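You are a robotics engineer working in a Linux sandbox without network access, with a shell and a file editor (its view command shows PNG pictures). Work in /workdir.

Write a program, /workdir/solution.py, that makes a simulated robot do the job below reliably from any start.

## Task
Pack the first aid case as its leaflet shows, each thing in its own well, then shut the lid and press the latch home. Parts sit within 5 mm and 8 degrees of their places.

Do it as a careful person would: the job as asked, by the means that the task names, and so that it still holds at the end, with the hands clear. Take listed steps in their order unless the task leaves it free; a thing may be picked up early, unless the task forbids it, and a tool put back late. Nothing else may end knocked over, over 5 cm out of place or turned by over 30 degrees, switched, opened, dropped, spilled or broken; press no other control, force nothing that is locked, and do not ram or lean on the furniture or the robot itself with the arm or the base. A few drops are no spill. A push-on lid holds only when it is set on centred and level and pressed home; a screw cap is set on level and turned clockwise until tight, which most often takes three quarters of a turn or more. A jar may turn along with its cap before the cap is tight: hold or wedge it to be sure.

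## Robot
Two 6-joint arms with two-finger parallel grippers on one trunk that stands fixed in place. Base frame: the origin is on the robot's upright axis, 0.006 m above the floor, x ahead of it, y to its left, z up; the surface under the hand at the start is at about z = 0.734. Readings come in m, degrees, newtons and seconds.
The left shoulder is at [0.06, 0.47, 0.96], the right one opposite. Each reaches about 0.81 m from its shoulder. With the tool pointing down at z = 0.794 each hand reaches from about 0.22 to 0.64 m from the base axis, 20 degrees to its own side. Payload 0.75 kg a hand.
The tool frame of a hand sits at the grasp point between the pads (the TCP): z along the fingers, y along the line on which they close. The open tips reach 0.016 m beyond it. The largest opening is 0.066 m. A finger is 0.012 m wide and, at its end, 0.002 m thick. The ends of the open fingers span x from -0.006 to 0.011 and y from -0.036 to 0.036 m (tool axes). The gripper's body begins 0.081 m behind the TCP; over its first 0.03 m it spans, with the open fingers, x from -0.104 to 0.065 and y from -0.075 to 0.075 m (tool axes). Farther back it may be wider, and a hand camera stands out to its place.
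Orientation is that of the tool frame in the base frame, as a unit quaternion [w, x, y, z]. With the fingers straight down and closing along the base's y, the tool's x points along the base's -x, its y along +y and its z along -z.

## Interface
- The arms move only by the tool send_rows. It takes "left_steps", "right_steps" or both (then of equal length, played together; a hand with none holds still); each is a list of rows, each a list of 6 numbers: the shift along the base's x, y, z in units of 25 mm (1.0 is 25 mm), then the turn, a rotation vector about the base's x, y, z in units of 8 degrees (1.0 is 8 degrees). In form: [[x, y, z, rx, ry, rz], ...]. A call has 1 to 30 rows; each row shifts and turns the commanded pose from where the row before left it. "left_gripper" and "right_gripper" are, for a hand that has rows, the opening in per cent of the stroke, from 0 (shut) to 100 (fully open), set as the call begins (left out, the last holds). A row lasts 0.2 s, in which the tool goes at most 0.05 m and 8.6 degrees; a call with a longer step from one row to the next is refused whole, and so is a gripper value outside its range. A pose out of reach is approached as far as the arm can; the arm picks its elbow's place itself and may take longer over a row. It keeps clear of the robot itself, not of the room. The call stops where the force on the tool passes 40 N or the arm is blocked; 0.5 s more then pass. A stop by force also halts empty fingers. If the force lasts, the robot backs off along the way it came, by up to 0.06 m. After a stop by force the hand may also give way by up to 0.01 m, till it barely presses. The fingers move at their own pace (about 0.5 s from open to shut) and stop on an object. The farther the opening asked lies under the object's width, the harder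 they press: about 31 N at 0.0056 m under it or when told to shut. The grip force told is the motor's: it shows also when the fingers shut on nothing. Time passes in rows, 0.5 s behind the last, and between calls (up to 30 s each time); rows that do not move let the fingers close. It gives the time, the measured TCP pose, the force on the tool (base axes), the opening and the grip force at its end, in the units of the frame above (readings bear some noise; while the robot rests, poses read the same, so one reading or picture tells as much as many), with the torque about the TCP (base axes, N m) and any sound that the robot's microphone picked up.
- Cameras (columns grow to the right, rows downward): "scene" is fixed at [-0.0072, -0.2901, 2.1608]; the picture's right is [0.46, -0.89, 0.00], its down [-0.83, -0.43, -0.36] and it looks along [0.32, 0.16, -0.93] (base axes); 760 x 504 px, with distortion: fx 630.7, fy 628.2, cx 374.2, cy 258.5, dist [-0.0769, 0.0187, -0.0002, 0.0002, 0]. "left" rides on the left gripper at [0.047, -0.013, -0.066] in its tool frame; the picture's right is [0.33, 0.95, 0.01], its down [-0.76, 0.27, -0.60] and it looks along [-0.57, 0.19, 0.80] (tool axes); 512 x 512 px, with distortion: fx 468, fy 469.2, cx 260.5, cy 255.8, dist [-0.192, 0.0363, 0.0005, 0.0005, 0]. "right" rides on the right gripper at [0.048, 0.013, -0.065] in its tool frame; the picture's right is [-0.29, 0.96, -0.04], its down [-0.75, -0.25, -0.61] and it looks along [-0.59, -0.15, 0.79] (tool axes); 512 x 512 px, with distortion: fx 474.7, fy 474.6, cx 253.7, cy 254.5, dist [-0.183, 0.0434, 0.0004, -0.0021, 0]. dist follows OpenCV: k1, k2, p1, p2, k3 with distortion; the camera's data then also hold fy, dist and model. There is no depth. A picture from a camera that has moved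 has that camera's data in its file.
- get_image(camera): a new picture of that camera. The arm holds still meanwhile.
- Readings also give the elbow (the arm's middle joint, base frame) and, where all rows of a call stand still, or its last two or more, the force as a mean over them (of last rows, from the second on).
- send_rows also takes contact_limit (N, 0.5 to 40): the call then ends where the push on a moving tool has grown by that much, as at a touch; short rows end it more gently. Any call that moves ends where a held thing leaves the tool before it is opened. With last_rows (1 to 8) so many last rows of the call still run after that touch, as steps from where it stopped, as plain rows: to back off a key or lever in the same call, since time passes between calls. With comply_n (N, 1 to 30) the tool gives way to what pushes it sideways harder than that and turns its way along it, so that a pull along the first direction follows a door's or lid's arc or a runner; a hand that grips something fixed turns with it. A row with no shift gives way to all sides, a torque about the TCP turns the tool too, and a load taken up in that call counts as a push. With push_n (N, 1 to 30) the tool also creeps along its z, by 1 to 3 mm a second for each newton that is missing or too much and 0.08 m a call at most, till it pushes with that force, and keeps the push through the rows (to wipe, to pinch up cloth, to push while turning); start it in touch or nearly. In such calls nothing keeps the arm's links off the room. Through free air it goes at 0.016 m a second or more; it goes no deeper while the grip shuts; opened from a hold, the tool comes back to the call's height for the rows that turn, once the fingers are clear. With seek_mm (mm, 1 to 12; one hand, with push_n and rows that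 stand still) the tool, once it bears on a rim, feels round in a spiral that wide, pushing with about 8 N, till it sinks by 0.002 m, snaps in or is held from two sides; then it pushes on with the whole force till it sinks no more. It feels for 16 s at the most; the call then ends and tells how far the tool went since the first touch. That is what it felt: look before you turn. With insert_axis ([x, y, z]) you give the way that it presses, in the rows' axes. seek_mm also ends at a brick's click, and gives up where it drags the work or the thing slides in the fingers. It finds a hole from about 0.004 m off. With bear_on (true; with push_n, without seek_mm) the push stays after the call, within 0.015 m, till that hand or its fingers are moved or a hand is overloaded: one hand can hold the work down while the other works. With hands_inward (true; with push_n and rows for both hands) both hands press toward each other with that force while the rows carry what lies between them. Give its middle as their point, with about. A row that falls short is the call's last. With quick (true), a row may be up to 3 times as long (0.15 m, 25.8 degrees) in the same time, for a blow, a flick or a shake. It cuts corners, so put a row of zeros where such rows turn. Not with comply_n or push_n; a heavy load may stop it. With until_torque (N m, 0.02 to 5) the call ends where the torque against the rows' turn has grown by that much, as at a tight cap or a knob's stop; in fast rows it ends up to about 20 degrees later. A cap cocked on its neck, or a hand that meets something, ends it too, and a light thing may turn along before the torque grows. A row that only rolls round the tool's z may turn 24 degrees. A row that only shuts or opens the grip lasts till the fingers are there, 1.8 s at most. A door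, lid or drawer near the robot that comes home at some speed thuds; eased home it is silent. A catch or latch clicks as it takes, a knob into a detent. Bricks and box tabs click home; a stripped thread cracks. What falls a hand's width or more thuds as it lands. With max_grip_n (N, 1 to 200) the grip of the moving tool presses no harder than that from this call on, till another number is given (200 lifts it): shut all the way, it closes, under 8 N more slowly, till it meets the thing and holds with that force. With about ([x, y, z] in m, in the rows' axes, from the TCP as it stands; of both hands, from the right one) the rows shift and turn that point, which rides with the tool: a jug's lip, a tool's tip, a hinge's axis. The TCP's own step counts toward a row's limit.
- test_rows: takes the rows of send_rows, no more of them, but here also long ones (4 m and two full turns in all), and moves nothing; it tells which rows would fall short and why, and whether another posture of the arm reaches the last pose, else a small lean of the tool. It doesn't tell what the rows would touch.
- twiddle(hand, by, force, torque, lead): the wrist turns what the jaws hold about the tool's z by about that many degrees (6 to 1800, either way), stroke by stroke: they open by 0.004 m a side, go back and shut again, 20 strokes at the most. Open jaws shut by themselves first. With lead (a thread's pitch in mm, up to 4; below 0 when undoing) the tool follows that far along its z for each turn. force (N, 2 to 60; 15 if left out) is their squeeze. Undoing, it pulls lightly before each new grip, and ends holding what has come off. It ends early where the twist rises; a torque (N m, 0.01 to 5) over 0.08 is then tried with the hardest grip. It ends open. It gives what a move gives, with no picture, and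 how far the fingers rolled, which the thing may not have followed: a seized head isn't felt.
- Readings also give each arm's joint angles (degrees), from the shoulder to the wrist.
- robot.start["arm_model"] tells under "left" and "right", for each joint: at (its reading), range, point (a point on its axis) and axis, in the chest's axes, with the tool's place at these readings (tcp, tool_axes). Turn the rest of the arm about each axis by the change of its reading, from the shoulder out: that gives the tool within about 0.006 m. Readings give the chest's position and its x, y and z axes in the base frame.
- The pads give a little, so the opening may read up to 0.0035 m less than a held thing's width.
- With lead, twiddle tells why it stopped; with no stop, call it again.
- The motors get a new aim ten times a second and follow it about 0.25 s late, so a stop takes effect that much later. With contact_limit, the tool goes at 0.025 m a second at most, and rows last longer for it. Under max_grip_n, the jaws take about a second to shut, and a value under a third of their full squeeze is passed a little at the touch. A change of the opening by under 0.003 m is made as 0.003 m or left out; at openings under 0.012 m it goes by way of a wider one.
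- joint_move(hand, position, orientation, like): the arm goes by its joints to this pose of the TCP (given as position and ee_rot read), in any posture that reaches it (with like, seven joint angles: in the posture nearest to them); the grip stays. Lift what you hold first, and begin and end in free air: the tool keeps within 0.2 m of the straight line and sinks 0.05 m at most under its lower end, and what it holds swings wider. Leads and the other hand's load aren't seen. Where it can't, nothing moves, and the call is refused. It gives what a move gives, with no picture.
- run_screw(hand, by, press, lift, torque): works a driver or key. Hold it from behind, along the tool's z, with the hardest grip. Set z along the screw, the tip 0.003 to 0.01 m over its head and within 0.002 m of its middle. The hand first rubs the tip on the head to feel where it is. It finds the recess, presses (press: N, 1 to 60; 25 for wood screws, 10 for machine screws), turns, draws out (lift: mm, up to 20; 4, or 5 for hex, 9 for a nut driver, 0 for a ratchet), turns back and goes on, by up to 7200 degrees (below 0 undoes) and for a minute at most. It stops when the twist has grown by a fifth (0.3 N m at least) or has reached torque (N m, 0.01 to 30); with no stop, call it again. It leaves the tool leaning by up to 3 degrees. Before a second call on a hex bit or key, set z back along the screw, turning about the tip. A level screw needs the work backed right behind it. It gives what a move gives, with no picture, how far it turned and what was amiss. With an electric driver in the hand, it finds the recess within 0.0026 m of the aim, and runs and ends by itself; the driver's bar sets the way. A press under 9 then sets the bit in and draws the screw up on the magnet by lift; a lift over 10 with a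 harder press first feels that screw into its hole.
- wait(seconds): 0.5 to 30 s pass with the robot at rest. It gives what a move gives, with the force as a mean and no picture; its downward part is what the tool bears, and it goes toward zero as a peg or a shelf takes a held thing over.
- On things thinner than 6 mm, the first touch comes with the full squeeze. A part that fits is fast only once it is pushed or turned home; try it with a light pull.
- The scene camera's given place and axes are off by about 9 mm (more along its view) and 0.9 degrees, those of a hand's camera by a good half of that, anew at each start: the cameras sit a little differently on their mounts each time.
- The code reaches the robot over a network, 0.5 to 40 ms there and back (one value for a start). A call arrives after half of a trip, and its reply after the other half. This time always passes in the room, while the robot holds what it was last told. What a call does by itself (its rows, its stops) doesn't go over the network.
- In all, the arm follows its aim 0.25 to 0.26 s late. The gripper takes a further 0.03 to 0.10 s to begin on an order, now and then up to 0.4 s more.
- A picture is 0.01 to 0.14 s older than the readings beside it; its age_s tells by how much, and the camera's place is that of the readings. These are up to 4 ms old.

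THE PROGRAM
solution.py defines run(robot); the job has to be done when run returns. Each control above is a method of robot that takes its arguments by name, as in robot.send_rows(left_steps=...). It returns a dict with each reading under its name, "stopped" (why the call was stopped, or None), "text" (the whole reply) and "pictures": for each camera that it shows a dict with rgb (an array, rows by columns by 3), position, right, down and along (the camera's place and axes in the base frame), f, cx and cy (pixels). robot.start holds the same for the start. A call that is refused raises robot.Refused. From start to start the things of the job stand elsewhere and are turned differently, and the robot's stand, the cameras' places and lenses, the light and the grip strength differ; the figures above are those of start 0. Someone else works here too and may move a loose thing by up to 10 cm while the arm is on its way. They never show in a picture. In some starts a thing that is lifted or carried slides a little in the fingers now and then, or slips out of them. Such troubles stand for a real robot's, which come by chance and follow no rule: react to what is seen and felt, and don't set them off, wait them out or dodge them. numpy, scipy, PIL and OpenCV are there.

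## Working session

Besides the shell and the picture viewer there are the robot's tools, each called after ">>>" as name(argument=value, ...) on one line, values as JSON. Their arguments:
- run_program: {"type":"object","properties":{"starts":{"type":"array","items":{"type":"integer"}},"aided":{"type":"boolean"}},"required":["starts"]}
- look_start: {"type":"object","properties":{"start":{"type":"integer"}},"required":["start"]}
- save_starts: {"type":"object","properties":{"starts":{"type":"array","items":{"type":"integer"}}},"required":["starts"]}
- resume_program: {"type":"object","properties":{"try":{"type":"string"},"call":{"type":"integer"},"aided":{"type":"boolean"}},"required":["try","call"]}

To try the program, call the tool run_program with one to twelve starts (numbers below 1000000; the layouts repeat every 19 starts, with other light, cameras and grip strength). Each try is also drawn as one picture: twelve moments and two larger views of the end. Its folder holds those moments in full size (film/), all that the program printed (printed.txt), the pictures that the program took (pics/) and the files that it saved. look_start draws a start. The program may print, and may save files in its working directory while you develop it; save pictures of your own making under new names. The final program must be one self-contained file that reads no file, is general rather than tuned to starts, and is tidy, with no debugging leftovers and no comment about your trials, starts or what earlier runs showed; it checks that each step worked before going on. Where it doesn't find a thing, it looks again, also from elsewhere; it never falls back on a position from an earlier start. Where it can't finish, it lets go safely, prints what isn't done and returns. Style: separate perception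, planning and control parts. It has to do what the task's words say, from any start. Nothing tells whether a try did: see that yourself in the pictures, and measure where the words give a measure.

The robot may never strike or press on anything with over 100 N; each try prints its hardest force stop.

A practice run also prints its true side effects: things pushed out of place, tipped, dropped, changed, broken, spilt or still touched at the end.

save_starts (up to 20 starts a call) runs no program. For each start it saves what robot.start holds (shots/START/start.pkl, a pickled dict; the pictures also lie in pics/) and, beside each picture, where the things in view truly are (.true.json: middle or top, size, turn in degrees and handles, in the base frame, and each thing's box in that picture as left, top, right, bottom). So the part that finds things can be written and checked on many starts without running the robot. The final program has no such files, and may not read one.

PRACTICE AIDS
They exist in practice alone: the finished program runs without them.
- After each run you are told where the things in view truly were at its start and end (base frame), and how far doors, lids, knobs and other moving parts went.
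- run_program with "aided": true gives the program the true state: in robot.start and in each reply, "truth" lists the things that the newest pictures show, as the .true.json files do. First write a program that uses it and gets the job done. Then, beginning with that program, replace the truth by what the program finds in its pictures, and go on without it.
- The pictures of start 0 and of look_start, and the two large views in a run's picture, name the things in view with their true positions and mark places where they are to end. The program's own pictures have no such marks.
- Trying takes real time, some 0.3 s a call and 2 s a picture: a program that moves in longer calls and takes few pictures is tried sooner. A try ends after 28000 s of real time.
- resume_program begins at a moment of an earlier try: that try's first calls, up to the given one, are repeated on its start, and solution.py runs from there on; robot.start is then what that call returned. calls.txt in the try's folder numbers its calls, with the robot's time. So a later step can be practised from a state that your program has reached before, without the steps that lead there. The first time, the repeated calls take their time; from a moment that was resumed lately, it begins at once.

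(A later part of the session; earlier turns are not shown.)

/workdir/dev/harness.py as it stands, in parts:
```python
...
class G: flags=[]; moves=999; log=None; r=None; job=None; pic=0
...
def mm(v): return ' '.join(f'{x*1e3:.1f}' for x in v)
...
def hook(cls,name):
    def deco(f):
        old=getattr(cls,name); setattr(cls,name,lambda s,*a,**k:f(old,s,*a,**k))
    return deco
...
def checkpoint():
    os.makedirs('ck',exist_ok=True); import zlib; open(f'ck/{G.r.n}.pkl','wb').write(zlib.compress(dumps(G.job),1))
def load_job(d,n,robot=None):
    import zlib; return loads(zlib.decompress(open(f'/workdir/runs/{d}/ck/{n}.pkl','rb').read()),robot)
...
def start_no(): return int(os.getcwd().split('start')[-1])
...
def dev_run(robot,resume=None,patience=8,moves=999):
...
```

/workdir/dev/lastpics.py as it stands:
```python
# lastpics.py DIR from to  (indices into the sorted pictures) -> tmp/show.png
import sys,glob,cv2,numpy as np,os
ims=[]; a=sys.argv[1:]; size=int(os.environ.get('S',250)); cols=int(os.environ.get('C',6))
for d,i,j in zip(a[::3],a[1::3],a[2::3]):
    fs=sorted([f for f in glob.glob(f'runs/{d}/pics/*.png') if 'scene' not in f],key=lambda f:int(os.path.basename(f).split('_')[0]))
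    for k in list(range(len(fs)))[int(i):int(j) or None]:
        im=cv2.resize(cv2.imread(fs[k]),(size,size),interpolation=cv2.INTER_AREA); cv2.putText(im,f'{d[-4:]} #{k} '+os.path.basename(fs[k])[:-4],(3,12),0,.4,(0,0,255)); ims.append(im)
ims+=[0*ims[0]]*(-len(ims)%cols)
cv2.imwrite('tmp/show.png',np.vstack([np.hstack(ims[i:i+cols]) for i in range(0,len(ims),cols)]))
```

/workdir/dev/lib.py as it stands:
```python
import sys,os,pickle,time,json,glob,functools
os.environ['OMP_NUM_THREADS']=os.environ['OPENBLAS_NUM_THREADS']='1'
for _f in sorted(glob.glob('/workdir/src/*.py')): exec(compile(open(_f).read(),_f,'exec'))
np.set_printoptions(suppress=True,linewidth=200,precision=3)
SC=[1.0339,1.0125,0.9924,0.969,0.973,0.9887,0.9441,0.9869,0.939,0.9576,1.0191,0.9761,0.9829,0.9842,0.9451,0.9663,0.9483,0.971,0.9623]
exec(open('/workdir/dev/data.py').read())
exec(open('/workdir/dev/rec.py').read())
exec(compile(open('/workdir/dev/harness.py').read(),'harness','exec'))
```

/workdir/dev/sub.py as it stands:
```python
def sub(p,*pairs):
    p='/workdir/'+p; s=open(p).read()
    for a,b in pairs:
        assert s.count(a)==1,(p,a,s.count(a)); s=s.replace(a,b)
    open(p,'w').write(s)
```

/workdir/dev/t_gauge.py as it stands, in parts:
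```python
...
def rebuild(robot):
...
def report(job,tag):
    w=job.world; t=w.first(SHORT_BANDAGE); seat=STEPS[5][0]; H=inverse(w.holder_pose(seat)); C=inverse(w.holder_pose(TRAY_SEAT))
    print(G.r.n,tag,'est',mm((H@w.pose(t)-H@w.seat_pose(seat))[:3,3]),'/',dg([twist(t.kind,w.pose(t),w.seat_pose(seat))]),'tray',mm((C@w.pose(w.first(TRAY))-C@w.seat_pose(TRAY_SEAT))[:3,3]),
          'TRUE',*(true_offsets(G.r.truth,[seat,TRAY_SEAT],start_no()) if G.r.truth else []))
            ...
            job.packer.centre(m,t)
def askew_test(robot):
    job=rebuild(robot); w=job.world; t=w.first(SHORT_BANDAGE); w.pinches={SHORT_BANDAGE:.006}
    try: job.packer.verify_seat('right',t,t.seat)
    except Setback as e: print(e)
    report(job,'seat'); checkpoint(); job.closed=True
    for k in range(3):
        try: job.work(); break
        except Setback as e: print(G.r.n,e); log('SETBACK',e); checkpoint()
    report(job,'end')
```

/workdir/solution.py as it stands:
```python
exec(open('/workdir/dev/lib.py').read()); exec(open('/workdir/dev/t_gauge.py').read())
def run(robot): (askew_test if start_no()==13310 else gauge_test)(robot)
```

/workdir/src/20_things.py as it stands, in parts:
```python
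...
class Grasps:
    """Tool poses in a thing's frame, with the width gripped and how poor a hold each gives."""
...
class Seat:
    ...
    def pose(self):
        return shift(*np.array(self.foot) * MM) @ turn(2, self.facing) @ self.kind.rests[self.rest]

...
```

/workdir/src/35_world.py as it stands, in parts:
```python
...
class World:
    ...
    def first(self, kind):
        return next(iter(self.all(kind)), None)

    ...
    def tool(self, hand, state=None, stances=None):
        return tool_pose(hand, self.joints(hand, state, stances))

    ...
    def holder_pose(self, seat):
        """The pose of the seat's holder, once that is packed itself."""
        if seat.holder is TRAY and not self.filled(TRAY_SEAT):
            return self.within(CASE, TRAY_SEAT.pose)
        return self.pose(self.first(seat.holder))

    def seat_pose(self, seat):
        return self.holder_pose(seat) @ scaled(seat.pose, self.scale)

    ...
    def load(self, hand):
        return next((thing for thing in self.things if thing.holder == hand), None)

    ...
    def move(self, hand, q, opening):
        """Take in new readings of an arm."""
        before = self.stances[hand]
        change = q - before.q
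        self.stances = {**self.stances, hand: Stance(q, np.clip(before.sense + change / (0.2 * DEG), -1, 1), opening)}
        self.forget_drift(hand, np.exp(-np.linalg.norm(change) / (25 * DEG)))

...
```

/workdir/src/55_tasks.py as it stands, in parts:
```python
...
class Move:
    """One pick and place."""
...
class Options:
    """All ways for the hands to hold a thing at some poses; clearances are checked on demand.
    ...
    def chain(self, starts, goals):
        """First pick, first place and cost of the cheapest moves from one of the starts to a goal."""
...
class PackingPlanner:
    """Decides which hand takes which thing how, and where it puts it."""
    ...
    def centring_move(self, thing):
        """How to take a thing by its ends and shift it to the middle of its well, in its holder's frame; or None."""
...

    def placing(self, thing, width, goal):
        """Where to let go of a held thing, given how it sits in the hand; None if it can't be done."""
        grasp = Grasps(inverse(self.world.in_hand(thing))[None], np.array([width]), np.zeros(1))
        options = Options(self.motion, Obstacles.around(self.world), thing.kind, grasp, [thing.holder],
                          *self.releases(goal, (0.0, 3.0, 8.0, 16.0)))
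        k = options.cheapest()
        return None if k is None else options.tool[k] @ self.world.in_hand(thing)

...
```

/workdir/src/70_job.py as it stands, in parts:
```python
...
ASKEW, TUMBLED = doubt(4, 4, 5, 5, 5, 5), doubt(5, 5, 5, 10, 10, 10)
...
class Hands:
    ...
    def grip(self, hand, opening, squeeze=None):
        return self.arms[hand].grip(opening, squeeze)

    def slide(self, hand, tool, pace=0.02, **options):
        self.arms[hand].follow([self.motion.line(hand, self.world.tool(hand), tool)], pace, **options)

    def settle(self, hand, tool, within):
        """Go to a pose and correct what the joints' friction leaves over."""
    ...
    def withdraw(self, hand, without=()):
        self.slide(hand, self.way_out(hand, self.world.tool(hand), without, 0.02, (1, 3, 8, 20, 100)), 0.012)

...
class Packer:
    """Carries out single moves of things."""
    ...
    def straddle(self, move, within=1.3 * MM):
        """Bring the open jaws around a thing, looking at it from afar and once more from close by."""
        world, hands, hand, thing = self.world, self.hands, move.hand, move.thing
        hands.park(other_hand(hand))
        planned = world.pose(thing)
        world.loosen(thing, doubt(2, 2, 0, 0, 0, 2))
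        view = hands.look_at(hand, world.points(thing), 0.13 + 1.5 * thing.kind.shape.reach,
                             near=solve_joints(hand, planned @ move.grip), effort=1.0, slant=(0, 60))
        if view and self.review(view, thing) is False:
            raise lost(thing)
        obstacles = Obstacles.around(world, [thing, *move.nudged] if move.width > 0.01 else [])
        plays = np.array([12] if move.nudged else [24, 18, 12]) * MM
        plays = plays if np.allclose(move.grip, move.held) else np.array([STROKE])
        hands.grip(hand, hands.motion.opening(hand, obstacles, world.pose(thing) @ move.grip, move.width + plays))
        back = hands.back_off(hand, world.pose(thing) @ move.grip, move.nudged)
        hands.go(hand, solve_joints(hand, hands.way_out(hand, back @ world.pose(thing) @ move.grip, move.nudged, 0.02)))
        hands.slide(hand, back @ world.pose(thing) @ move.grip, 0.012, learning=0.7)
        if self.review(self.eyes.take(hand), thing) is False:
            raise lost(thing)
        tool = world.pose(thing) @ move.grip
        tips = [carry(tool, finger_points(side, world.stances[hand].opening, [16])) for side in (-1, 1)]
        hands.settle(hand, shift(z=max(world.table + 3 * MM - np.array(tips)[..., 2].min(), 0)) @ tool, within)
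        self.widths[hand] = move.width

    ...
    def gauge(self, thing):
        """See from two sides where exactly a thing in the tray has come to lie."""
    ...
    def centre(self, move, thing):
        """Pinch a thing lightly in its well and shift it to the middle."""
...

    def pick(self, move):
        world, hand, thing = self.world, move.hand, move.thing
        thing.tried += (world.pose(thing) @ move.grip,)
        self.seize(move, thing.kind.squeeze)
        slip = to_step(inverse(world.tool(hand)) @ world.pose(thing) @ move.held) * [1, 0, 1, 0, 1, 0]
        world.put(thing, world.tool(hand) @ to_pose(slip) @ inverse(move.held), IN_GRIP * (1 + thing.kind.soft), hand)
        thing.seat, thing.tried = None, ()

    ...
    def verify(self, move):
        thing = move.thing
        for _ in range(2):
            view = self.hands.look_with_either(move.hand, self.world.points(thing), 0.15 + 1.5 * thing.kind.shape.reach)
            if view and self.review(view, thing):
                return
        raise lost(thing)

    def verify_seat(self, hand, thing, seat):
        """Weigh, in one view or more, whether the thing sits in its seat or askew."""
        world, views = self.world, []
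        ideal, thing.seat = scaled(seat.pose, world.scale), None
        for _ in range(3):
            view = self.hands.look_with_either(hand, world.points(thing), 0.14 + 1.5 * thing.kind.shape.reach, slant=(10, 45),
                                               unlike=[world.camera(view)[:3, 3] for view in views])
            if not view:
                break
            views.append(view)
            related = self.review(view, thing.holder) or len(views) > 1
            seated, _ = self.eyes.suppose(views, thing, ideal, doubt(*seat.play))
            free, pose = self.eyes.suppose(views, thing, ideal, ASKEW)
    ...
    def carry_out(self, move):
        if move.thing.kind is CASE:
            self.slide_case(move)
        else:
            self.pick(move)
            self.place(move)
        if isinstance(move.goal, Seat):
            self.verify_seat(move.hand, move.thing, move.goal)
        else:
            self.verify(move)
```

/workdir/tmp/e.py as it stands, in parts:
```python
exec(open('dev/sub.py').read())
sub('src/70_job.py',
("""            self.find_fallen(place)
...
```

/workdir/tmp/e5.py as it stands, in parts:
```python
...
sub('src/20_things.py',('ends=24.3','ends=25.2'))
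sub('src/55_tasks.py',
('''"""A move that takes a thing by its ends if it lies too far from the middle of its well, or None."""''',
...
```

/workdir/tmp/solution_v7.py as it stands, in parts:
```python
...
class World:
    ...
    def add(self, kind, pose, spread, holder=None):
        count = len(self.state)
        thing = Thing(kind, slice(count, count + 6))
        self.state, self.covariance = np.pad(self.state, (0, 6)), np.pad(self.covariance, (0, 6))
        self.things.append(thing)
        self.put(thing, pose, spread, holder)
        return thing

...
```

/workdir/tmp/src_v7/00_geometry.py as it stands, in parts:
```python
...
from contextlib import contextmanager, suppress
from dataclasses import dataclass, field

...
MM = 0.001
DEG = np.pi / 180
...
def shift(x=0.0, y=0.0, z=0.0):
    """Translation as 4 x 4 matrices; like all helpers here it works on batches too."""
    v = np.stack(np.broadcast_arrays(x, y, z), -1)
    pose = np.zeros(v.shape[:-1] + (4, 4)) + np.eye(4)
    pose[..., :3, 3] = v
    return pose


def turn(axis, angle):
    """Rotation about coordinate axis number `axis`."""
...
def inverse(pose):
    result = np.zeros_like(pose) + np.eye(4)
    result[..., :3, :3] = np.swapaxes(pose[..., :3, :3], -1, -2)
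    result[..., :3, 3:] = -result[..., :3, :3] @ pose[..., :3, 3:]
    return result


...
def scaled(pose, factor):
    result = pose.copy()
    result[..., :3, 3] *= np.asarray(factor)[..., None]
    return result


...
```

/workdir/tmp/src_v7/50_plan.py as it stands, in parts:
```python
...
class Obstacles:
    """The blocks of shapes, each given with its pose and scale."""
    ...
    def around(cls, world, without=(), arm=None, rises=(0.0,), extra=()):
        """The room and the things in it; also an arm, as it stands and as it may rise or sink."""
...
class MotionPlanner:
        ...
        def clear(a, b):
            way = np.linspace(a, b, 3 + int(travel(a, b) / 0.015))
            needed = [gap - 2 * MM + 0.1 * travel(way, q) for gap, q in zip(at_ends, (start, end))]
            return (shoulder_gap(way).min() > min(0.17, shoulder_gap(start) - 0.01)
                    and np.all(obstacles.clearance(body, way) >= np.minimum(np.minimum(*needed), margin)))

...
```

```bash
cd /workdir && grep -v "PIC\| move \|case\b.* sc\|tray.* sc" runs/100_start13310/log.txt | grep "MOVE\|DONE\|SETB\|grip\|suppose\|best_fit" | cut -c1-170 | head -60; ls runs/100_start13310/ck; sed -n '1,28p;128,166p' src/50_plan.py; grep -n "^TIP\|^PAD\|TIP =\|PAD =\|def finger_points" -A5 src/15_robot.py | head -40
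```

```text
[18]  grip r 66.0 -> 66.1 0.1 
[51]    suppose 1 0.25 -5.0 4.4 -0.3 1.7
[51]    suppose 1 0.27 -4.2 5.5 -3.9 3.3
[51]    best_fit 1 0.44 -4.5 12.7 -11.9 29.7
[53]    suppose 2 0.19 -4.8 7.1 -1.5 4.2
[53]    suppose 2 0.20 -4.6 5.4 -3.8 3.1
[53]    best_fit 2 0.28 -2.8 3.1 6.2 28.9
[55]    suppose 3 0.19 1.3 6.5 -2.8 4.9
[55]    suppose 3 0.18 -4.6 5.8 -4.7 3.0
[55]    best_fit 3 0.34 -3.9 6.5 -2.6 26.3
[256]    best_fit 4 0.26 -2.4 -1.4 1.9 7.2
[256]    suppose 4 0.24 -0.1 0.3 0.6 0.4
[260] MOVE case r spot c4 grip (56.6 -82.5 91.2 | -163.7 3.5 -28.9) cpu 175
[266]  grip r 32.4 -> 33.1 0.1 
[271]  grip r -57.6 -> 6.1 15.6 
[274]  grip r 20.4 -> 21.7 3.4 
[277]  grip r 66.0 -> 66.1 0.0 
[280] DONE case r spot c4 ''
[280] MOVE short r seat c12 grip (-9.7 0.0 6.1 | -166.3 0.0 -68.9) cpu 180
[282] DONE short r seat c12 [-7.3 -96.2 -27.3 / 75.8] TRUE short -1.9,9.3,8.0/18.2! Setback('the short crepe bandage is not where it should be')
[282] SETBACK the short crepe bandage is not where it should be
[314]    best_fit 4 0.26 -3.8 -1.8 19.3 22.8
[314]    suppose 4 0.21 -5.0 8.7 0.5 0.8
[499]    best_fit 4 0.38 -1.7 -1.4 1.1 3.4
[499]    suppose 4 0.38 -1.9 -1.8 0.5 2.8
[502] MOVE short l seat c29 grip (11.3 -2.0 19.3 | -8.5 -97.2 -7.5) cpu 276
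[506]  grip l 40.3 -> 40.0 0.0 
[512]  grip l 19.8 -> 28.7 2.2 
[514] DONE short l seat c29 [-7.5 5.6 49.3 / 29.0] TRUE short -2.9,9.4,8.0/18.0! Setback('the short crepe bandage is not where it should be')
[514] SETBACK the short crepe bandage is not where it should be
[515]  grip l 44.7 -> 44.4 0.0 
[517]  grip l 66.0 -> 66.1 0.0 
[549]    best_fit 4 0.38 3.7 2.7 2.7 4.7
[549]    suppose 4 0.31 2.8 0.2 0.2 0.4
[552] MOVE short l seat c30 grip (9.4 0.0 27.0 | -149.7 0.0 100.0) cpu 318
[555]  grip l 52.3 -> 51.0 0.1 
[564]  grip l 17.3 -> 33.1 1.0 
[566] DONE short l seat c30 [-2.2 7.3 47.8 / 29.5] TRUE short -0.9,9.3,8.0/17.4! Setback('the short crepe bandage is not where it should be')
[566] SETBACK the short crepe bandage is not where it should be
260.pkl
280.pkl
282.pkl
502.pkl
514.pkl
55.pkl
552.pkl
566.pkl
# ==================================================================================================
# Planning
# ==================================================================================================

FAR = 0.022  # clearances beyond this count as all the same
BIG = 3000
ROOM = (Shape().block((-BIG, BIG), (-BIG, BIG), (-BIG, 0)).block((345, BIG), (-BIG, BIG), (-BIG, BIG))
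        .block((-BIG, BIG), (-BIG, -595), (-BIG, BIG)).block((-120, 350), (610, BIG), (0, 25))
        .block((130, 350), (610, BIG), (0, 220)))  # the table, its two walls, the next bench with its gear
STAND = Shape().block((-400, 185), (-600, 600), (0, 835)).block((-60, 60), (-60, 60), (0, 2200))
HAND = Shape().block((-106, 75), (-76, 76), (-215, -60)).block((-30, 33), (-62, 62), (-60, 16))
PALM_SPHERES = spheres_in(PALM, 11 * MM) + [0, 0, 0, 2 * MM]
LIMB_SPHERES = {link: spheres_in(shape, 40 * MM) for link, shape in LIMBS.items()}


def other_hand(hand):
    return HANDS[hand == "left"]


def travel(a, b):
    """Roughly how far the farthest-moving part of an arm goes between two postures."""
    return np.linalg.norm((a - b) * [0.6, 0.6, 0.42, 0.2, 0.22, 0.11], axis=-1)


def tightness(gap):
    return np.where(gap > 0, 8 * np.exp(-np.abs(gap) / 0.003), np.inf)


    def line(self, hand, start, end):
        """Joint angles along a straight way of the tool."""
        step = to_step(inverse(start) @ end)
        count = 2 + int(max(np.linalg.norm(step[:3]) / 0.012, np.linalg.norm(step[3:]) / (5 * DEG)))
        return solve_joints(hand, start @ to_pose(np.linspace(0, 1, count)[1:, None] * step))

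    def _probe(self, body, obstacles, tool, ways, lengths):
        """Poses, joint angles, clearances and summed-up costs along straight ways from a tool pose."""
        poses = shift(*np.moveaxis(ways[:, None] * lengths[:, None], -1, 0)) @ tool
        q = solve_joints(body.hand, poses)
        gap = obstacles.clearance(body, q.reshape(-1, 6)).reshape(q.shape[:2])
        strain = np.minimum(self.strain(body.hand, q), np.where(lengths < 0.015, 3, np.inf))
        cost = np.cumsum(np.exp(-np.maximum(gap, -6 * MM) / 0.003), 1) + 0.1 * np.maximum.accumulate(strain, 1)
        return poses, q, gap, cost + 0.3 * (1 - ways[:, 2:])

    def back_off(self, body, obstacles, tool):
        """The best short shift out of a grip; if it can, it keeps the thing midway between the jaws."""
        pitch, sideways = np.mgrid[-75:76:15, -24:25:12].reshape(2, -1) * DEG
        ways = -(tool @ turn(1, pitch) @ turn(0, sideways))[:, :3, 2]
        cost = self._probe(body, obstacles, tool, ways, np.arange(5, 26, 5) * MM)[3][:, -1]
        return 25 * MM * ways[np.argmin(cost + 20 * np.abs(sideways) + 20 * np.maximum(0.4 - ways[:, 2], 0))]

    def way_out(self, body, obstacles, tool, least=0.03, graze=MM):
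        """A tool pose in open space with a clear straight way to this one, or None."""
        ways = [carry(turn(2, a * DEG) @ turn(1, b * DEG), Z[None])[0] for b in (12, 30, 55) for a in range(0, 360, 45)]
        ways = np.array([Z, -tool[:3, 2], unit(Z - tool[:3, 2]), unit(Z - tool[2, 1] * tool[:3, 1])] + ways)
        lengths = np.r_[0:20:4, 20:151:10] * MM
        poses, q, gap, cost = self._probe(body, obstacles, tool, ways, lengths)
        barred = (np.abs(q - q[0, 0]).max(-1) > 70 * DEG) | (gap < min(gap[0, 0], 0) - graze)
        cost += lengths + 100 * np.maximum(0.019 - gap, 0)
        cost[np.logical_or.accumulate(barred, 1) | (lengths < least) | (gap < 0.007)] = np.inf
        return poses[np.unravel_index(cost.argmin(), cost.shape)] if np.isfinite(cost.min()) else None

    def opening(self, hand, obstacles, tool, openings):
        """The first of the openings that leaves the fingers room, or else the last one."""
        q, openings = solve_joints(hand, tool)[None], np.minimum(openings, STROKE)
        gaps = [obstacles.clearance(Body(self.world, hand, opening), q)[0] for opening in openings]
        return next(opening for opening, gap in zip(openings, gaps)
                    if gap >= min(gaps[-1], 1.5 * MM + (opening - openings[-1]) / 3))
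11:PAD = np.array([2.5, 0, 6]) * MM  # the middle of the pads in the tool frame
12:TIP = np.array([2.5, 0, 16]) * MM  # between the fingertips
13-DOWN = np.diag([-1.0, 1, -1, 1])
14-# Cross-sections of a finger: tool z, half its width, its inner and outer face from the pad.
15-FINGER = np.array([(-72, 20, 6, 28), (-52, 20, 6, 28), (-45, 29, 5, 28), (-35, 23, 4, 25),
16-                   (-20, 17, 3, 18), (0, 10, 1, 8), (16, 5, 0, 2)])
17-PALM = (Shape().block((-21, 21), (-75, 75), (-97, -72)).block((-31, 31), (-75, 75), (-104, -90))
--
74:def finger_points(side, opening, heights):
75-    """Points (height, 5, 3) along the four long edges and the back of a finger."""
76-    half, inner, outer = (np.interp(heights, FINGER[:, 0], FINGER[:, k]) * MM for k in (1, 2, 3))
77-    rows = [np.c_[PAD[0] + k * half, side * (opening / 2 + face), np.asarray(heights) * MM]
78-            for k, face in ((-1, inner), (1, inner), (-1, outer), (0, outer), (1, outer))]
79-    return np.stack(rows, 1)
```

```bash
cd /workdir && grep -n "^import\|^from" src/00_geometry.py && python3 - <<'E'
exec(open('dev/sub.py').read())
sub('src/00_geometry.py',('import dataclass, field','import dataclass, field, replace'))
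sub('src/55_tasks.py',('''    def placing(self, thing, width, goal):
''','''    def shoving_move(self, thing, seat, side):
        """How shut fingertips can push one end of a thing off the wall of its well, in its holder's frame; or None."""
        world, kind = self.world, replace(thing.kind, symmetry=np.eye(4)[None])
        tilts, rolls = np.mgrid[-50:51:5, 0:360:15].reshape(2, -1) * DEG
        tips = (shift(seat.foot[0] * MM, side * kind.shape.half[2], (seat.ends + 5) * MM)
                @ turn(2, rolls) @ turn(1, tilts) @ DOWN)
        grasps = Grasps(scaled(inverse(seat.pose) @ tips, world.scale) @ shift(*-TIP), np.zeros(len(tips)), 4 * np.abs(tilts))
        poses = world.holder_pose(seat) @ shift(y=side * np.array([0.022, 0])) @ scaled(seat.pose, world.scale)
        options = Options(self.motion, Obstacles.around(world, [thing, thing.holder]), kind, grasps, HANDS, poses,
                          *np.zeros((2, 2)))
        if (found := options.chain(*np.eye(2, dtype=bool))) is None:
            return None
        start, end, cost = found
        return Move(thing.holder, HANDS[options.hand[start]], *inverse(world.pose(thing.holder)) @ options.tool[[start, end]],
                    0.0, seat, cost)

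    def placing(self, thing, width, goal):
'''))
sub('src/70_job.py',('''else np.array([STROKE])
''','''else np.array([STROKE * bool(move.width)])
'''),('''    def pick(self, move):
''','''    def shove_in(self, thing, seat):
        """Push a thing that may have landed with either end on the wall of its well, so that it falls in."""
        world, hands = self.world, self.hands
        world.put(thing, world.seat_pose(seat), ASKEW, thing.holder)
        for side in (-1, 1):
            if move := self.planner.shoving_move(thing, seat, side):
                self.straddle(move)
                start, end = world.pose(move.thing) @ np.array([move.grip, move.held])
                hands.settle(move.hand, end, 1.3 * MM)
                hands.slide(move.hand, shift(z=8 * MM) @ start, 0.012)
                hands.withdraw(move.hand)

    def pick(self, move):
'''),('''        if isinstance(move.goal, Seat):
            self.verify_seat(move.hand, move.thing, move.goal)
        else:
            self.verify(move)
''','''        if not isinstance(move.goal, Seat):
            return self.verify(move)
        if move.goal.ends:
            with suppress(Setback):
                return self.verify_seat(move.hand, move.thing, move.goal)
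            self.shove_in(move.thing, move.goal)
        self.verify_seat(move.hand, move.thing, move.goal)
'''),('''        ideal, thing.seat = scaled(seat.pose, world.scale), None
''','''        ideal, thing.seat, thing.astray = scaled(seat.pose, world.scale), None, False
'''),('''        world.put(thing, world.seat_pose(seat), ASKEW, thing.holder)
''','''        world.put(thing, world.seat_pose(seat), ASKEW, thing.holder)
        thing.astray = True
'''))
open('dev/t_gauge.py','a').write('''
def askew_test(robot):
    job=rebuild(robot); w=job.world; t=w.first(SHORT_BANDAGE); w.pinches={SHORT_BANDAGE:.006}; seat=t.seat
    try: job.packer.verify_seat('right',t,seat)
    except Setback as e: print(e)
    report(job,'seat'); checkpoint()
    job.packer.shove_in(t,seat); checkpoint()
    job.packer.verify_seat('right',t,seat); report(job,'seat')
    for k in range(4):
        job.packer.gauge(t); report(job,'gauge')
        if k<3: job.packer.centre(job.planner.centring_move(t),t)
''')
E
awk 'length>130' src/*.py; cat > tmp/t8.py <<'E'
exec(open('/workdir/dev/lib.py').read())
job=load_job('100_start13310',55); w=job.world; t=w.first(SHORT_BANDAGE)
for side in (-1,1):
    t0=time.time(); m=job.planner.shoving_move(t,STEPS[5][0],side); print(m and (m.hand,m.cost,mm((m.grip@shift(*TIP))[:3,3]),mm((m.held@shift(*TIP))[:3,3]),m.grip[:3,2],m.grip[:3,1]),time.time()-t0)
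E
python3 tmp/t8.py; sed -n '61,86p' src/50_plan.py
```

```text
6:import itertools
7:from contextlib import contextmanager, suppress
8:from dataclasses import dataclass, field
10:import cv2
11:import numpy as np
12:from scipy.sparse.csgraph import dijkstra
13:from scipy.spatial.transform import Rotation
('right', np.float64(1.0501439008477371), '40.0 -52.1 30.7', '40.0 -30.1 30.7', array([-0.023,  0.084, -0.996]), array([0.966, 0.259, 0.   ])) 0.07197856903076172
('left', np.float64(1.4776515516449018), '40.0 52.1 30.7', '40.0 30.1 30.7', array([ 0.129,  0.224, -0.966]), array([ 0.866, -0.5  , -0.   ])) 0.07255434989929199
class Obstacles:
    """The blocks of shapes, each given with its pose and scale."""

    def __init__(self, placed):
        self.to_local = np.concatenate([inverse(pose @ shift(*shape.blocks[:, :3].T * scale))
                                        for shape, pose, scale in placed]).astype(np.float32)
        self.sizes = np.vstack([shape.blocks[:, 3:] * scale for shape, _, scale in placed]).astype(np.float32)

    @classmethod
    def around(cls, world, without=(), arm=None, rises=(0.0,), extra=()):
        """The room and the things in it; also an arm, as it stands and as it may rise or sink."""
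        placed = [(thing.kind.shape, world.pose(thing)) for thing in world.things
                  if thing not in without and (thing.holder not in HANDS or thing.holder == arm)]
        if world.first(CASE) not in without:
            placed += [cover for cover in world.covers() + world.ghosts if cover[0] not in without]
        placed = [(ROOM, shift(z=world.table) @ world.desk, 1), (STAND, np.eye(4), 1), *extra,
                  *((shape, pose, world.scale) for shape, pose in placed)]
        if world.leaflet:
            placed.append((*world.leaflet, 1))
        if world.unknown:
            placed.append((Shape().block((230, 950), (-900, 650), (0, world.unknown / MM)), shift(z=world.table), 1))
        if arm:
            frames = link_frames(arm, world.joints(arm))
            placed += [(shape, shift(z=rise) @ frames[link], 1) for link, shape in {**LIMBS, 5: HAND}.items() for rise in rises]
        return cls(placed)
```

>>> resume_program(try="096_start13310", call=696, aided=true)

```text
start 13310: the program ran to its end; ended at 2245 s after 152 calls; force stops 0; side effects: none; picture: runs/101_start13310/film.png
truly, at the start (base frame, m): first aid case middle [0.57, -0.007, 0.794], turned -4.0 degrees; white dressing carton middle [0.317, -0.414, 0.763], turned -154.0 degrees; purple lozenge carton middle [0.36, -0.043, 0.77], turned -106.0 degrees; yellow plaster carton middle [0.579, -0.379, 0.784], turned -174.0 degrees; small saline bottle middle [0.685, 0.293, 0.805], turned -113.0 degrees; small antiseptic bottle middle [0.641, 0.187, 0.805], turned -125.0 degrees; red balm pot middle [0.489, 0.398, 0.768], turned 105.0 degrees; long crepe bandage middle [0.475, 0.244, 0.759]; long crepe bandage middle [0.323, 0.316, 0.759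]; long crepe bandage middle [0.634, 0.36, 0.759]; lift out tray middle [0.386, -0.228, 0.759], turned -77.0 degrees; short crepe bandage middle [0.342, 0.056, 0.758]; plaster tape reel middle [0.486, -0.353, 0.759], turned 70.0 degrees; plaster tape reel middle [0.416, -0.434, 0.759], turned 152.0 degrees; green latch middle [0.581, 0.151, 1.018], turned to 70.0 degrees (shut 0.0, open 80.0); case lid middle [0.58, 0.136, 0.917], turned to 110.0 degrees (shut 0.0, open 110.0)
truly, at the end (base frame, m): first aid case middle [0.415, 0.011, 0.794], turned -17.0 degrees; yellow plaster carton middle [0.47, -0.008, 0.79], turned 163.0 degrees; small saline bottle middle [0.527, 0.016, 0.81], turned -121.0 degrees; small antiseptic bottle middle [0.502, -0.062, 0.81], turned -110.0 degrees; long crepe bandage middle [0.415, -0.047, 0.8]; long crepe bandage middle [0.447, 0.054, 0.8]; long crepe bandage middle [0.431, 0.004, 0.8]; lift out tray middle [0.348, 0.03, 0.825], turned -17.0 degrees; short crepe bandage middle [0.387, 0.018, 0.827]; plaster tape reel middle [0.318, 0.0, 0.828], turned -101.0 degrees; plaster tape reel middle [0.341, 0.073, 0.828], turned 7.0 degrees; case lid middle [0.458, 0.149, 0.917], turned to 110.0 degrees (shut 0.0, open 110.0); green case handle middle [0.461, 0.154, 0.888], turned to 0.3 degrees (shut 0.0, open 90.0); green latch middle [0.462, 0.163, 1.018], turned to 70.1 degrees (shut 0.0, open 80.0)
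truly, parts that move: green latch turns from 0 (shut) to 80 (open) degrees: 70 at the start, 70 to 70.1 on the way, 70.1 at the end; case lid turns from 0 (shut) to 110 (open) degrees: 110 at the start, 110 to 110 on the way, 110 at the end; green case handle turns from 0 (shut) to 90 (open) degrees: 0.2 at the start, 0.2 to 0.3 on the way, 0.3 at the end
the short crepe bandage is not where it should be
55 seat est -0.0 -0.0 0.0 / 0.0 tray 1.3 1.4 0.4 TRUE short -3.8,7.9,8.0/16.8! tray 1.9,1.9,0.6/0.0
80 seat est -2.0 -1.0 0.6 / 4.4 tray 1.6 1.5 0.3 TRUE short -2.4,0.0,0.0/5.8 tray 1.9,1.9,0.6/0.0
87 gauge est -1.3 -0.8 0.1 / 3.5 tray 1.4 1.3 0.3 TRUE short -2.4,0.0,0.0/5.8 tray 1.9,1.9,0.6/0.0
107 gauge est 1.9 -0.1 -0.6 / 1.9 tray 1.3 1.6 0.3 TRUE short 1.0,-1.0,0.0/5.7 tray 0.6,2.6,0.6/0.0
129 gauge est 1.7 -0.4 -0.7 / 1.8 tray 1.3 1.5 0.3 TRUE short 1.0,-1.0,0.0/6.9! tray 0.6,2.6,0.6/0.0
150 gauge est 0.7 -0.4 -0.2 / 3.2 tray 1.4 1.4 0.3 TRUE short 0.8,-0.1,0.0/7.4! tray 0.9,1.6,0.6/0.0
```

```bash
cd /workdir && S=330 C=5 python3 dev/lastpics.py 101_start13310 -17 -15 101_start13310 -7 -6 101_start13310 -2 0; grep -n "shove\|\[6[0-9]\]\|\[7[0-9]\]" runs/101_start13310/log.txt | grep "move\|grip" | cut -c1-150; grep -A28 "MOVE short" runs/101_start13310/log.txt | grep "move\|grip " | head -14 | cut -c1-150
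```

```text
62:[60]  move r straddle by 0.2 0.4 -19.6 miss -0.3 -0.5 0.4 | 0.3 -0.0 -0.3 F [2. 3. 5.] w 0.0  
65:[62]  move r settle by 2.5 0.4 -24.7 miss 0.6 -0.1 0.5 | -0.2 -0.0 0.2 F [2. 3. 4.] w 0.0  
66:[63]  move r settle by 5.9 21.1 -0.5 miss 0.2 0.5 -0.5 | 0.0 0.2 0.2 F [-11. -19.  -0.] w 0.0  
67:[64]  move r shove_in by -6.8 -21.5 8.6 miss -0.5 0.1 -0.3 | 0.1 -0.1 -0.1 F [11. 19. -1.] w 0.0  
68:[65]  move r withdraw by 0.0 -0.0 20.0 miss -0.3 -0.7 -1.2 | 0.0 -0.0 -0.2 F [-0. -2. -7.] w 0.0  
74:[69]  grip l 0.0 -> 0.0 17.4 
75:[70]  move l straddle by 63.4 33.7 -103.8 miss -0.4 0.0 1.7 | 0.1 -0.1 0.1 F [ 1. -2.  5.] w 0.0  
76:[71]  move l straddle by 0.5 -0.1 -21.7 miss 0.1 0.6 1.7 | -0.1 0.0 -0.1 F [ 1. -3.  5.] w 0.0  
79:[73]  move l settle by -0.6 -1.4 -26.4 miss -0.5 -0.3 0.1 | -0.1 -0.1 0.1 F [ 3. -2.  4.] w 0.0  
80:[74]  move l settle by -6.0 -20.7 -0.0 miss -0.3 0.1 -0.5 | -0.2 -0.1 0.2 F [-11.  17.   0.] w 0.0  
81:[75]  move l shove_in by 6.8 20.9 8.4 miss -0.1 -1.3 -2.2 | 0.1 -0.0 -0.3 F [ 10. -18.  -3.] w 0.0  
82:[76]  move l withdraw by -0.1 0.1 20.0 miss 0.4 -0.1 -2.1 | 0.3 0.3 0.0 F [ 0. -0. -7.] w 0.0  
83:[78]  grip r 66.0 -> 65.8 0.1 
[87] MOVE short l seat c0 grip (36.1 -0.8 41.6 | -180.0 0.0 0.0) cpu 120
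[90]  grip l 66.0 -> 65.8 0.0 
[91]  move l straddle by 62.0 -20.6 -115.0 miss -1.6 1.7 -1.6 | 0.6 0.4 -0.1 F [-9. 12.  1.] w 0.0658  
[92]  move l straddle by 1.6 -1.8 -18.4 miss 0.4 -0.3 0.4 | 0.1 0.2 -0.2 F [-1.  0.  4.] w 0.0658  
[94]  move l settle by -1.0 0.0 -24.7 miss -0.4 -0.4 0.9 | -0.3 -0.1 0.1 F [ 1. -1.  4.] w 0.0658  
[95]  move l settle by 0.4 0.4 -0.9 miss -0.1 -0.8 0.7 | -0.0 -0.0 -0.2 F [-12.  16.  -1.] w 0.0658  
[96]  move l settle by 0.1 0.8 -0.7 miss 0.2 -0.2 0.2 | -0.1 -0.2 0.1 F [ 14. -20.  -2.] w 0.0658  
[97]  grip l 56.2 -> 55.7 0.1 
[98]  grip l 60.2 -> 59.7 0.1 
[99]  move l centre by -0.4 -0.9 8.3 miss -0.1 0.4 -1.8 | -0.0 -0.0 0.0 F [-0.  0. -7.] w 0.0597  
[100]  grip l 66.0 -> 65.8 0.0 
[101]  move l withdraw by 2.9 2.9 19.6 miss 0.1 0.7 -2.8 | 0.3 0.2 0.3 F [ 0. -1. -8.] w 0.0658  
[107] MOVE short l seat c0 grip (39.4 -0.1 41.6 | -180.0 0.0 0.0) cpu 126
[110]  grip l 66.0 -> 65.8 0.0 
```

View /workdir/tmp/show.png

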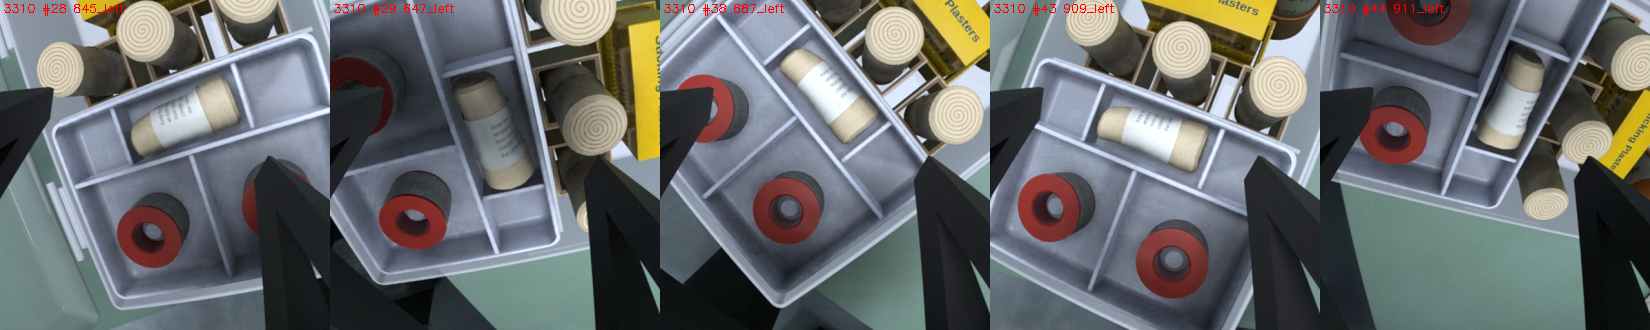

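```bash
cd /workdir && cat src/*.py > solution.py && awk 'length>130' solution.py; python3 - <<'E'
import ast,collections
src=open('/workdir/solution.py').read(); T=ast.parse(src)
loads=collections.Counter(); defs=set(); kws=collections.Counter()
for n in ast.walk(T):
    if isinstance(n,ast.Name): (loads.update([n.id]) if isinstance(n.ctx,ast.Load) else defs.add(n.id))
    if isinstance(n,ast.Attribute): (loads.update([n.attr]) if isinstance(n.ctx,ast.Load) else defs.add(n.attr))
    if isinstance(n,(ast.FunctionDef,ast.ClassDef)): defs.add(n.name)
    if isinstance(n,ast.arg): defs.add(n.arg)
    if isinstance(n,ast.alias): defs.add(n.asname or n.name)
    if isinstance(n,ast.keyword): kws[n.arg]+=1
print('never read:',sorted(d for d in defs if not loads[d]))
stores={n.attr for n in ast.walk(T) if isinstance(n,ast.Attribute) and not isinstance(n.ctx,ast.Load)}
for c in T.body:
    if isinstance(c,ast.ClassDef):
        f=[s.target.id for s in c.body if isinstance(s,ast.AnnAssign) and s.value is not None and not kws[s.target.id] and s.target.id not in stores]
        if f: print('defaults never set by name',c.name,f)
for f in ast.walk(T):
    if isinstance(f,ast.FunctionDef):
        L={n.id for n in ast.walk(f) if isinstance(n,ast.Name) and isinstance(n.ctx,ast.Load)}
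        U=[n.id for n in ast.walk(f) if isinstance(n,ast.Name) and isinstance(n.ctx,ast.Store) and n.id not in L and n.id!='_']+[a.arg for a in f.args.args if a.arg not in L and a.arg!='self']
        if U: print('unused in',f.name,U)
import runpy; runpy.run_path('/workdir/solution.py'); print('ok')
E
grep -n "open(\|pickle\|truth\|start [0-9]\|TODO\|debug" solution.py; grep -n "print(" solution.py; diff tmp/solution_v7.py solution.py | grep '^>' | cut -c3-
```

```text
never read: ['IS_BLUE', 'IS_BROWN', 'IS_RED', '_', '__add__']
defaults never set by name Kind ['rests']
defaults never set by name Seat ['leans', 'gaps']
defaults never set by name Move ['nudged']
defaults never set by name Stroke ['tools']
unused in _touching ['q']
ok
2902:                    if thing.kind.prints and not self.read_print(thing, view):
2909:    def read_print(self, thing, view):
3387:                print(f"Not done: centring the {thing.kind.name} in its well.")
3423:        print(f"Not done: {', '.join(left) or 'parking the hands'}.")
3431:            print("The case is packed, shut and latched.")
3435:            print(f"Setback: {trouble}.")
from dataclasses import dataclass, field, replace
    pinch: float = STROKE  # how far under its width the jaws close at first
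    dented: Shape = None  # how it looks once the jaws have shut on it far beyond that pinch
                        pinch=6 * MM, release=3.5 * MM,
                        dented=Shape(2.0).lathe(roll_profile(9.8, 13.9, 29.6)).post(0, 0, 13.9, (-29.6, 29.6)).finish())
        self.pinches = {}  # how far under its width the jaws were last told to close on each kind of thing
        return kind.dented if kind.dented and self.pinches.get(kind, 0) > 2 * kind.pinch else kind.shape
    def places(self, seat):
        """A seat in the tray, reckoned from the tray and from the case; they differ by the tray's own play."""
        return self.world.seat_pose(seat), self.world.within(CASE, TRAY_SEAT.pose @ seat.pose)

    def centred(self, thing, leeway):
        here = self.world.pose(thing)
        return all(np.linalg.norm((here - place)[:2, 3]) < leeway * MM and twist(thing.kind, here, place) < (leeway + 3) * DEG
                   for place in self.places(thing.seat))

        """How to take a thing by its ends and shift it to the middle of its well, in its holder's frame; or None."""
        here, (ideal, in_case) = world.pose(thing), self.places(seat)
        tools = np.array([shift(*(pose - ideal)[:2, 3]) @ options.tool[k] for pose in (here, (ideal + in_case) / 2)])
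    def shoving_move(self, thing, seat, side):
        """How shut fingertips can push one end of a thing off the wall of its well, in its holder's frame; or None."""
        world, kind = self.world, replace(thing.kind, symmetry=np.eye(4)[None])
        tilts, rolls = np.mgrid[-50:51:5, 0:360:15].reshape(2, -1) * DEG
        tips = (shift(seat.foot[0] * MM, side * kind.shape.half[2], (seat.ends + 5) * MM)
                @ turn(2, rolls) @ turn(1, tilts) @ DOWN)
        grasps = Grasps(scaled(inverse(seat.pose) @ tips, world.scale) @ shift(*-TIP), np.zeros(len(tips)), 4 * np.abs(tilts))
        poses = world.holder_pose(seat) @ shift(y=side * np.array([0.022, 0])) @ scaled(seat.pose, world.scale)
        options = Options(self.motion, Obstacles.around(world, [thing, thing.holder]), kind, grasps, HANDS, poses,
                          *np.zeros((2, 2)))
        if (found := options.chain(*np.eye(2, dtype=bool))) is None:
            return None
        start, end, cost = found
        return Move(thing.holder, HANDS[options.hand[start]], *inverse(world.pose(thing.holder)) @ options.tool[[start, end]],
                    0.0, seat, cost)

        plays = plays if np.allclose(move.grip, move.held) else np.array([STROKE * bool(move.width)])
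        kind, pinches = move.thing.kind, self.world.pinches
        pinches[kind] = max(kind.pinch, pinches.get(kind, 0) + 2.5 * MM)  # a dent stays, so the same pinch won't hold twice
        width = self.hands.grip(move.hand, move.width - pinches[kind], squeeze)
    def gauge(self, thing):
        """See from two sides where exactly a thing in the tray has come to lie."""
        world, places, seen = self.world, [], []
        hand = HANDS[int(world.pose(thing)[1, 3] < 0)]
        for part in (thing.holder, thing):
            world.loosen(part, doubt(*part.seat.play) * [1, 1, 0, 0, 0, 1])
        for _ in range(2):
            if view := self.hands.look_with_either(hand, world.points(thing), 0.2, slant=(0, 35), unlike=places):
                places.append(world.camera(view)[:3, 3])
                seen.append(self.review(view, thing))
        if seen and not any(seen):
            self.verify_seat(hand, thing, thing.seat)

    def shove_in(self, thing, seat):
        """Push a thing that may have landed with either end on the wall of its well, so that it falls in."""
        world, hands = self.world, self.hands
        world.put(thing, world.seat_pose(seat), ASKEW, thing.holder)
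        thing.astray = True
        for side in (-1, 1):
            if move := self.planner.shoving_move(thing, seat, side):
                self.straddle(move)
                start, end = world.pose(move.thing) @ np.array([move.grip, move.held])
                hands.settle(move.hand, end, 1.3 * MM)
                hands.slide(move.hand, shift(z=8 * MM) @ start, 0.012)
                hands.withdraw(move.hand)

        if not seen and world.pinches[thing.kind] < STROKE:  # pinched too lightly for the jaws to tell whether it is there
                world.pinches[thing.kind] = STROKE
                raise Setback(f"the {thing.kind.name} has shifted in the fingers")
        ideal, thing.seat, thing.astray = scaled(seat.pose, world.scale), None, False
        if not isinstance(move.goal, Seat):
            return self.verify(move)
        if move.goal.ends:
            with suppress(Setback):
                return self.verify_seat(move.hand, move.thing, move.goal)
            self.shove_in(move.thing, move.goal)
        self.verify_seat(move.hand, move.thing, move.goal)
        self.leeways = [3.0, 3.7, 4.3, 5.0]  # how many mm off its place a loosely fitting thing may lie, check by check
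        self.moves_made, self.closed = 0, False
    def centre(self, thing):
        while self.leeways:
            leeway = self.leeways.pop(0)
            self.packer.gauge(thing)
            if self.planner.centred(thing, leeway):
                self.leeways.clear()
            elif not self.leeways:
                print(f"Not done: centring the {thing.kind.name} in its well.")
            elif move := self.planner.centring_move(thing):
                self.packer.centre(move, thing)

        self.centre(next(thing for thing in self.world.things if thing.seat and thing.seat.ends))
```

```bash
cd /workdir && grep -n "def _touching" -A16 src/57_closing.py | grep -n "q\b"; cp solution.py tmp/solution_v8.py; cat > solution.py <<'E'
exec(open('/workdir/dev/lib.py').read()); exec(open('/workdir/dev/t_gauge.py').read())
def run(robot):
    mode=start_no()%2; left=[1]
    if mode:   # the bandage is not seen in the fingers once
        old=Packer.inspect_load
        def blind(s,h):
            if s.world.load(h).kind is SHORT_BANDAGE and left:
                left.clear(); c=s.eyes.confirm; s.eyes.confirm=lambda v,t:False if t.kind is SHORT_BANDAGE else c(v,t)
                try: return old(s,h)
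                finally: del s.eyes.confirm
            return old(s,h)
        Packer.inspect_load=blind
    else:      # it is let go 9 mm off along its axis
        old=PackingPlanner.placing; side=1 if start_no()%4 else -1
        def off(s,t,w,goal):
            p=old(s,t,w,goal)
            if p is not None and t.kind is SHORT_BANDAGE and isinstance(goal,Seat) and left: p=shift(*s.world.holder_pose(goal)[:3,1]*.009*side+.008*Z)@p
            return p
        PackingPlanner.placing=off
        @hook(Packer,'shove_in')
        def _(old,s,t,seat): left.clear(); report(G.job,'before shove'); old(s,t,seat)
    @hook(Packer,'gauge')
    def _(old,s,t): old(s,t); report(G.job,'gauge')
    dev_run(robot,None,12)
E
python3 -c "print([(s,s%19,s%4) for s in (15206,15213,15215,15216,15217,15230)])"
```

```text
16:87-        q, strain = self._reach(hand, tools)
[(15206, 6, 2), (15213, 13, 1), (15215, 15, 3), (15216, 16, 0), (15217, 17, 1), (15230, 11, 2)]
```

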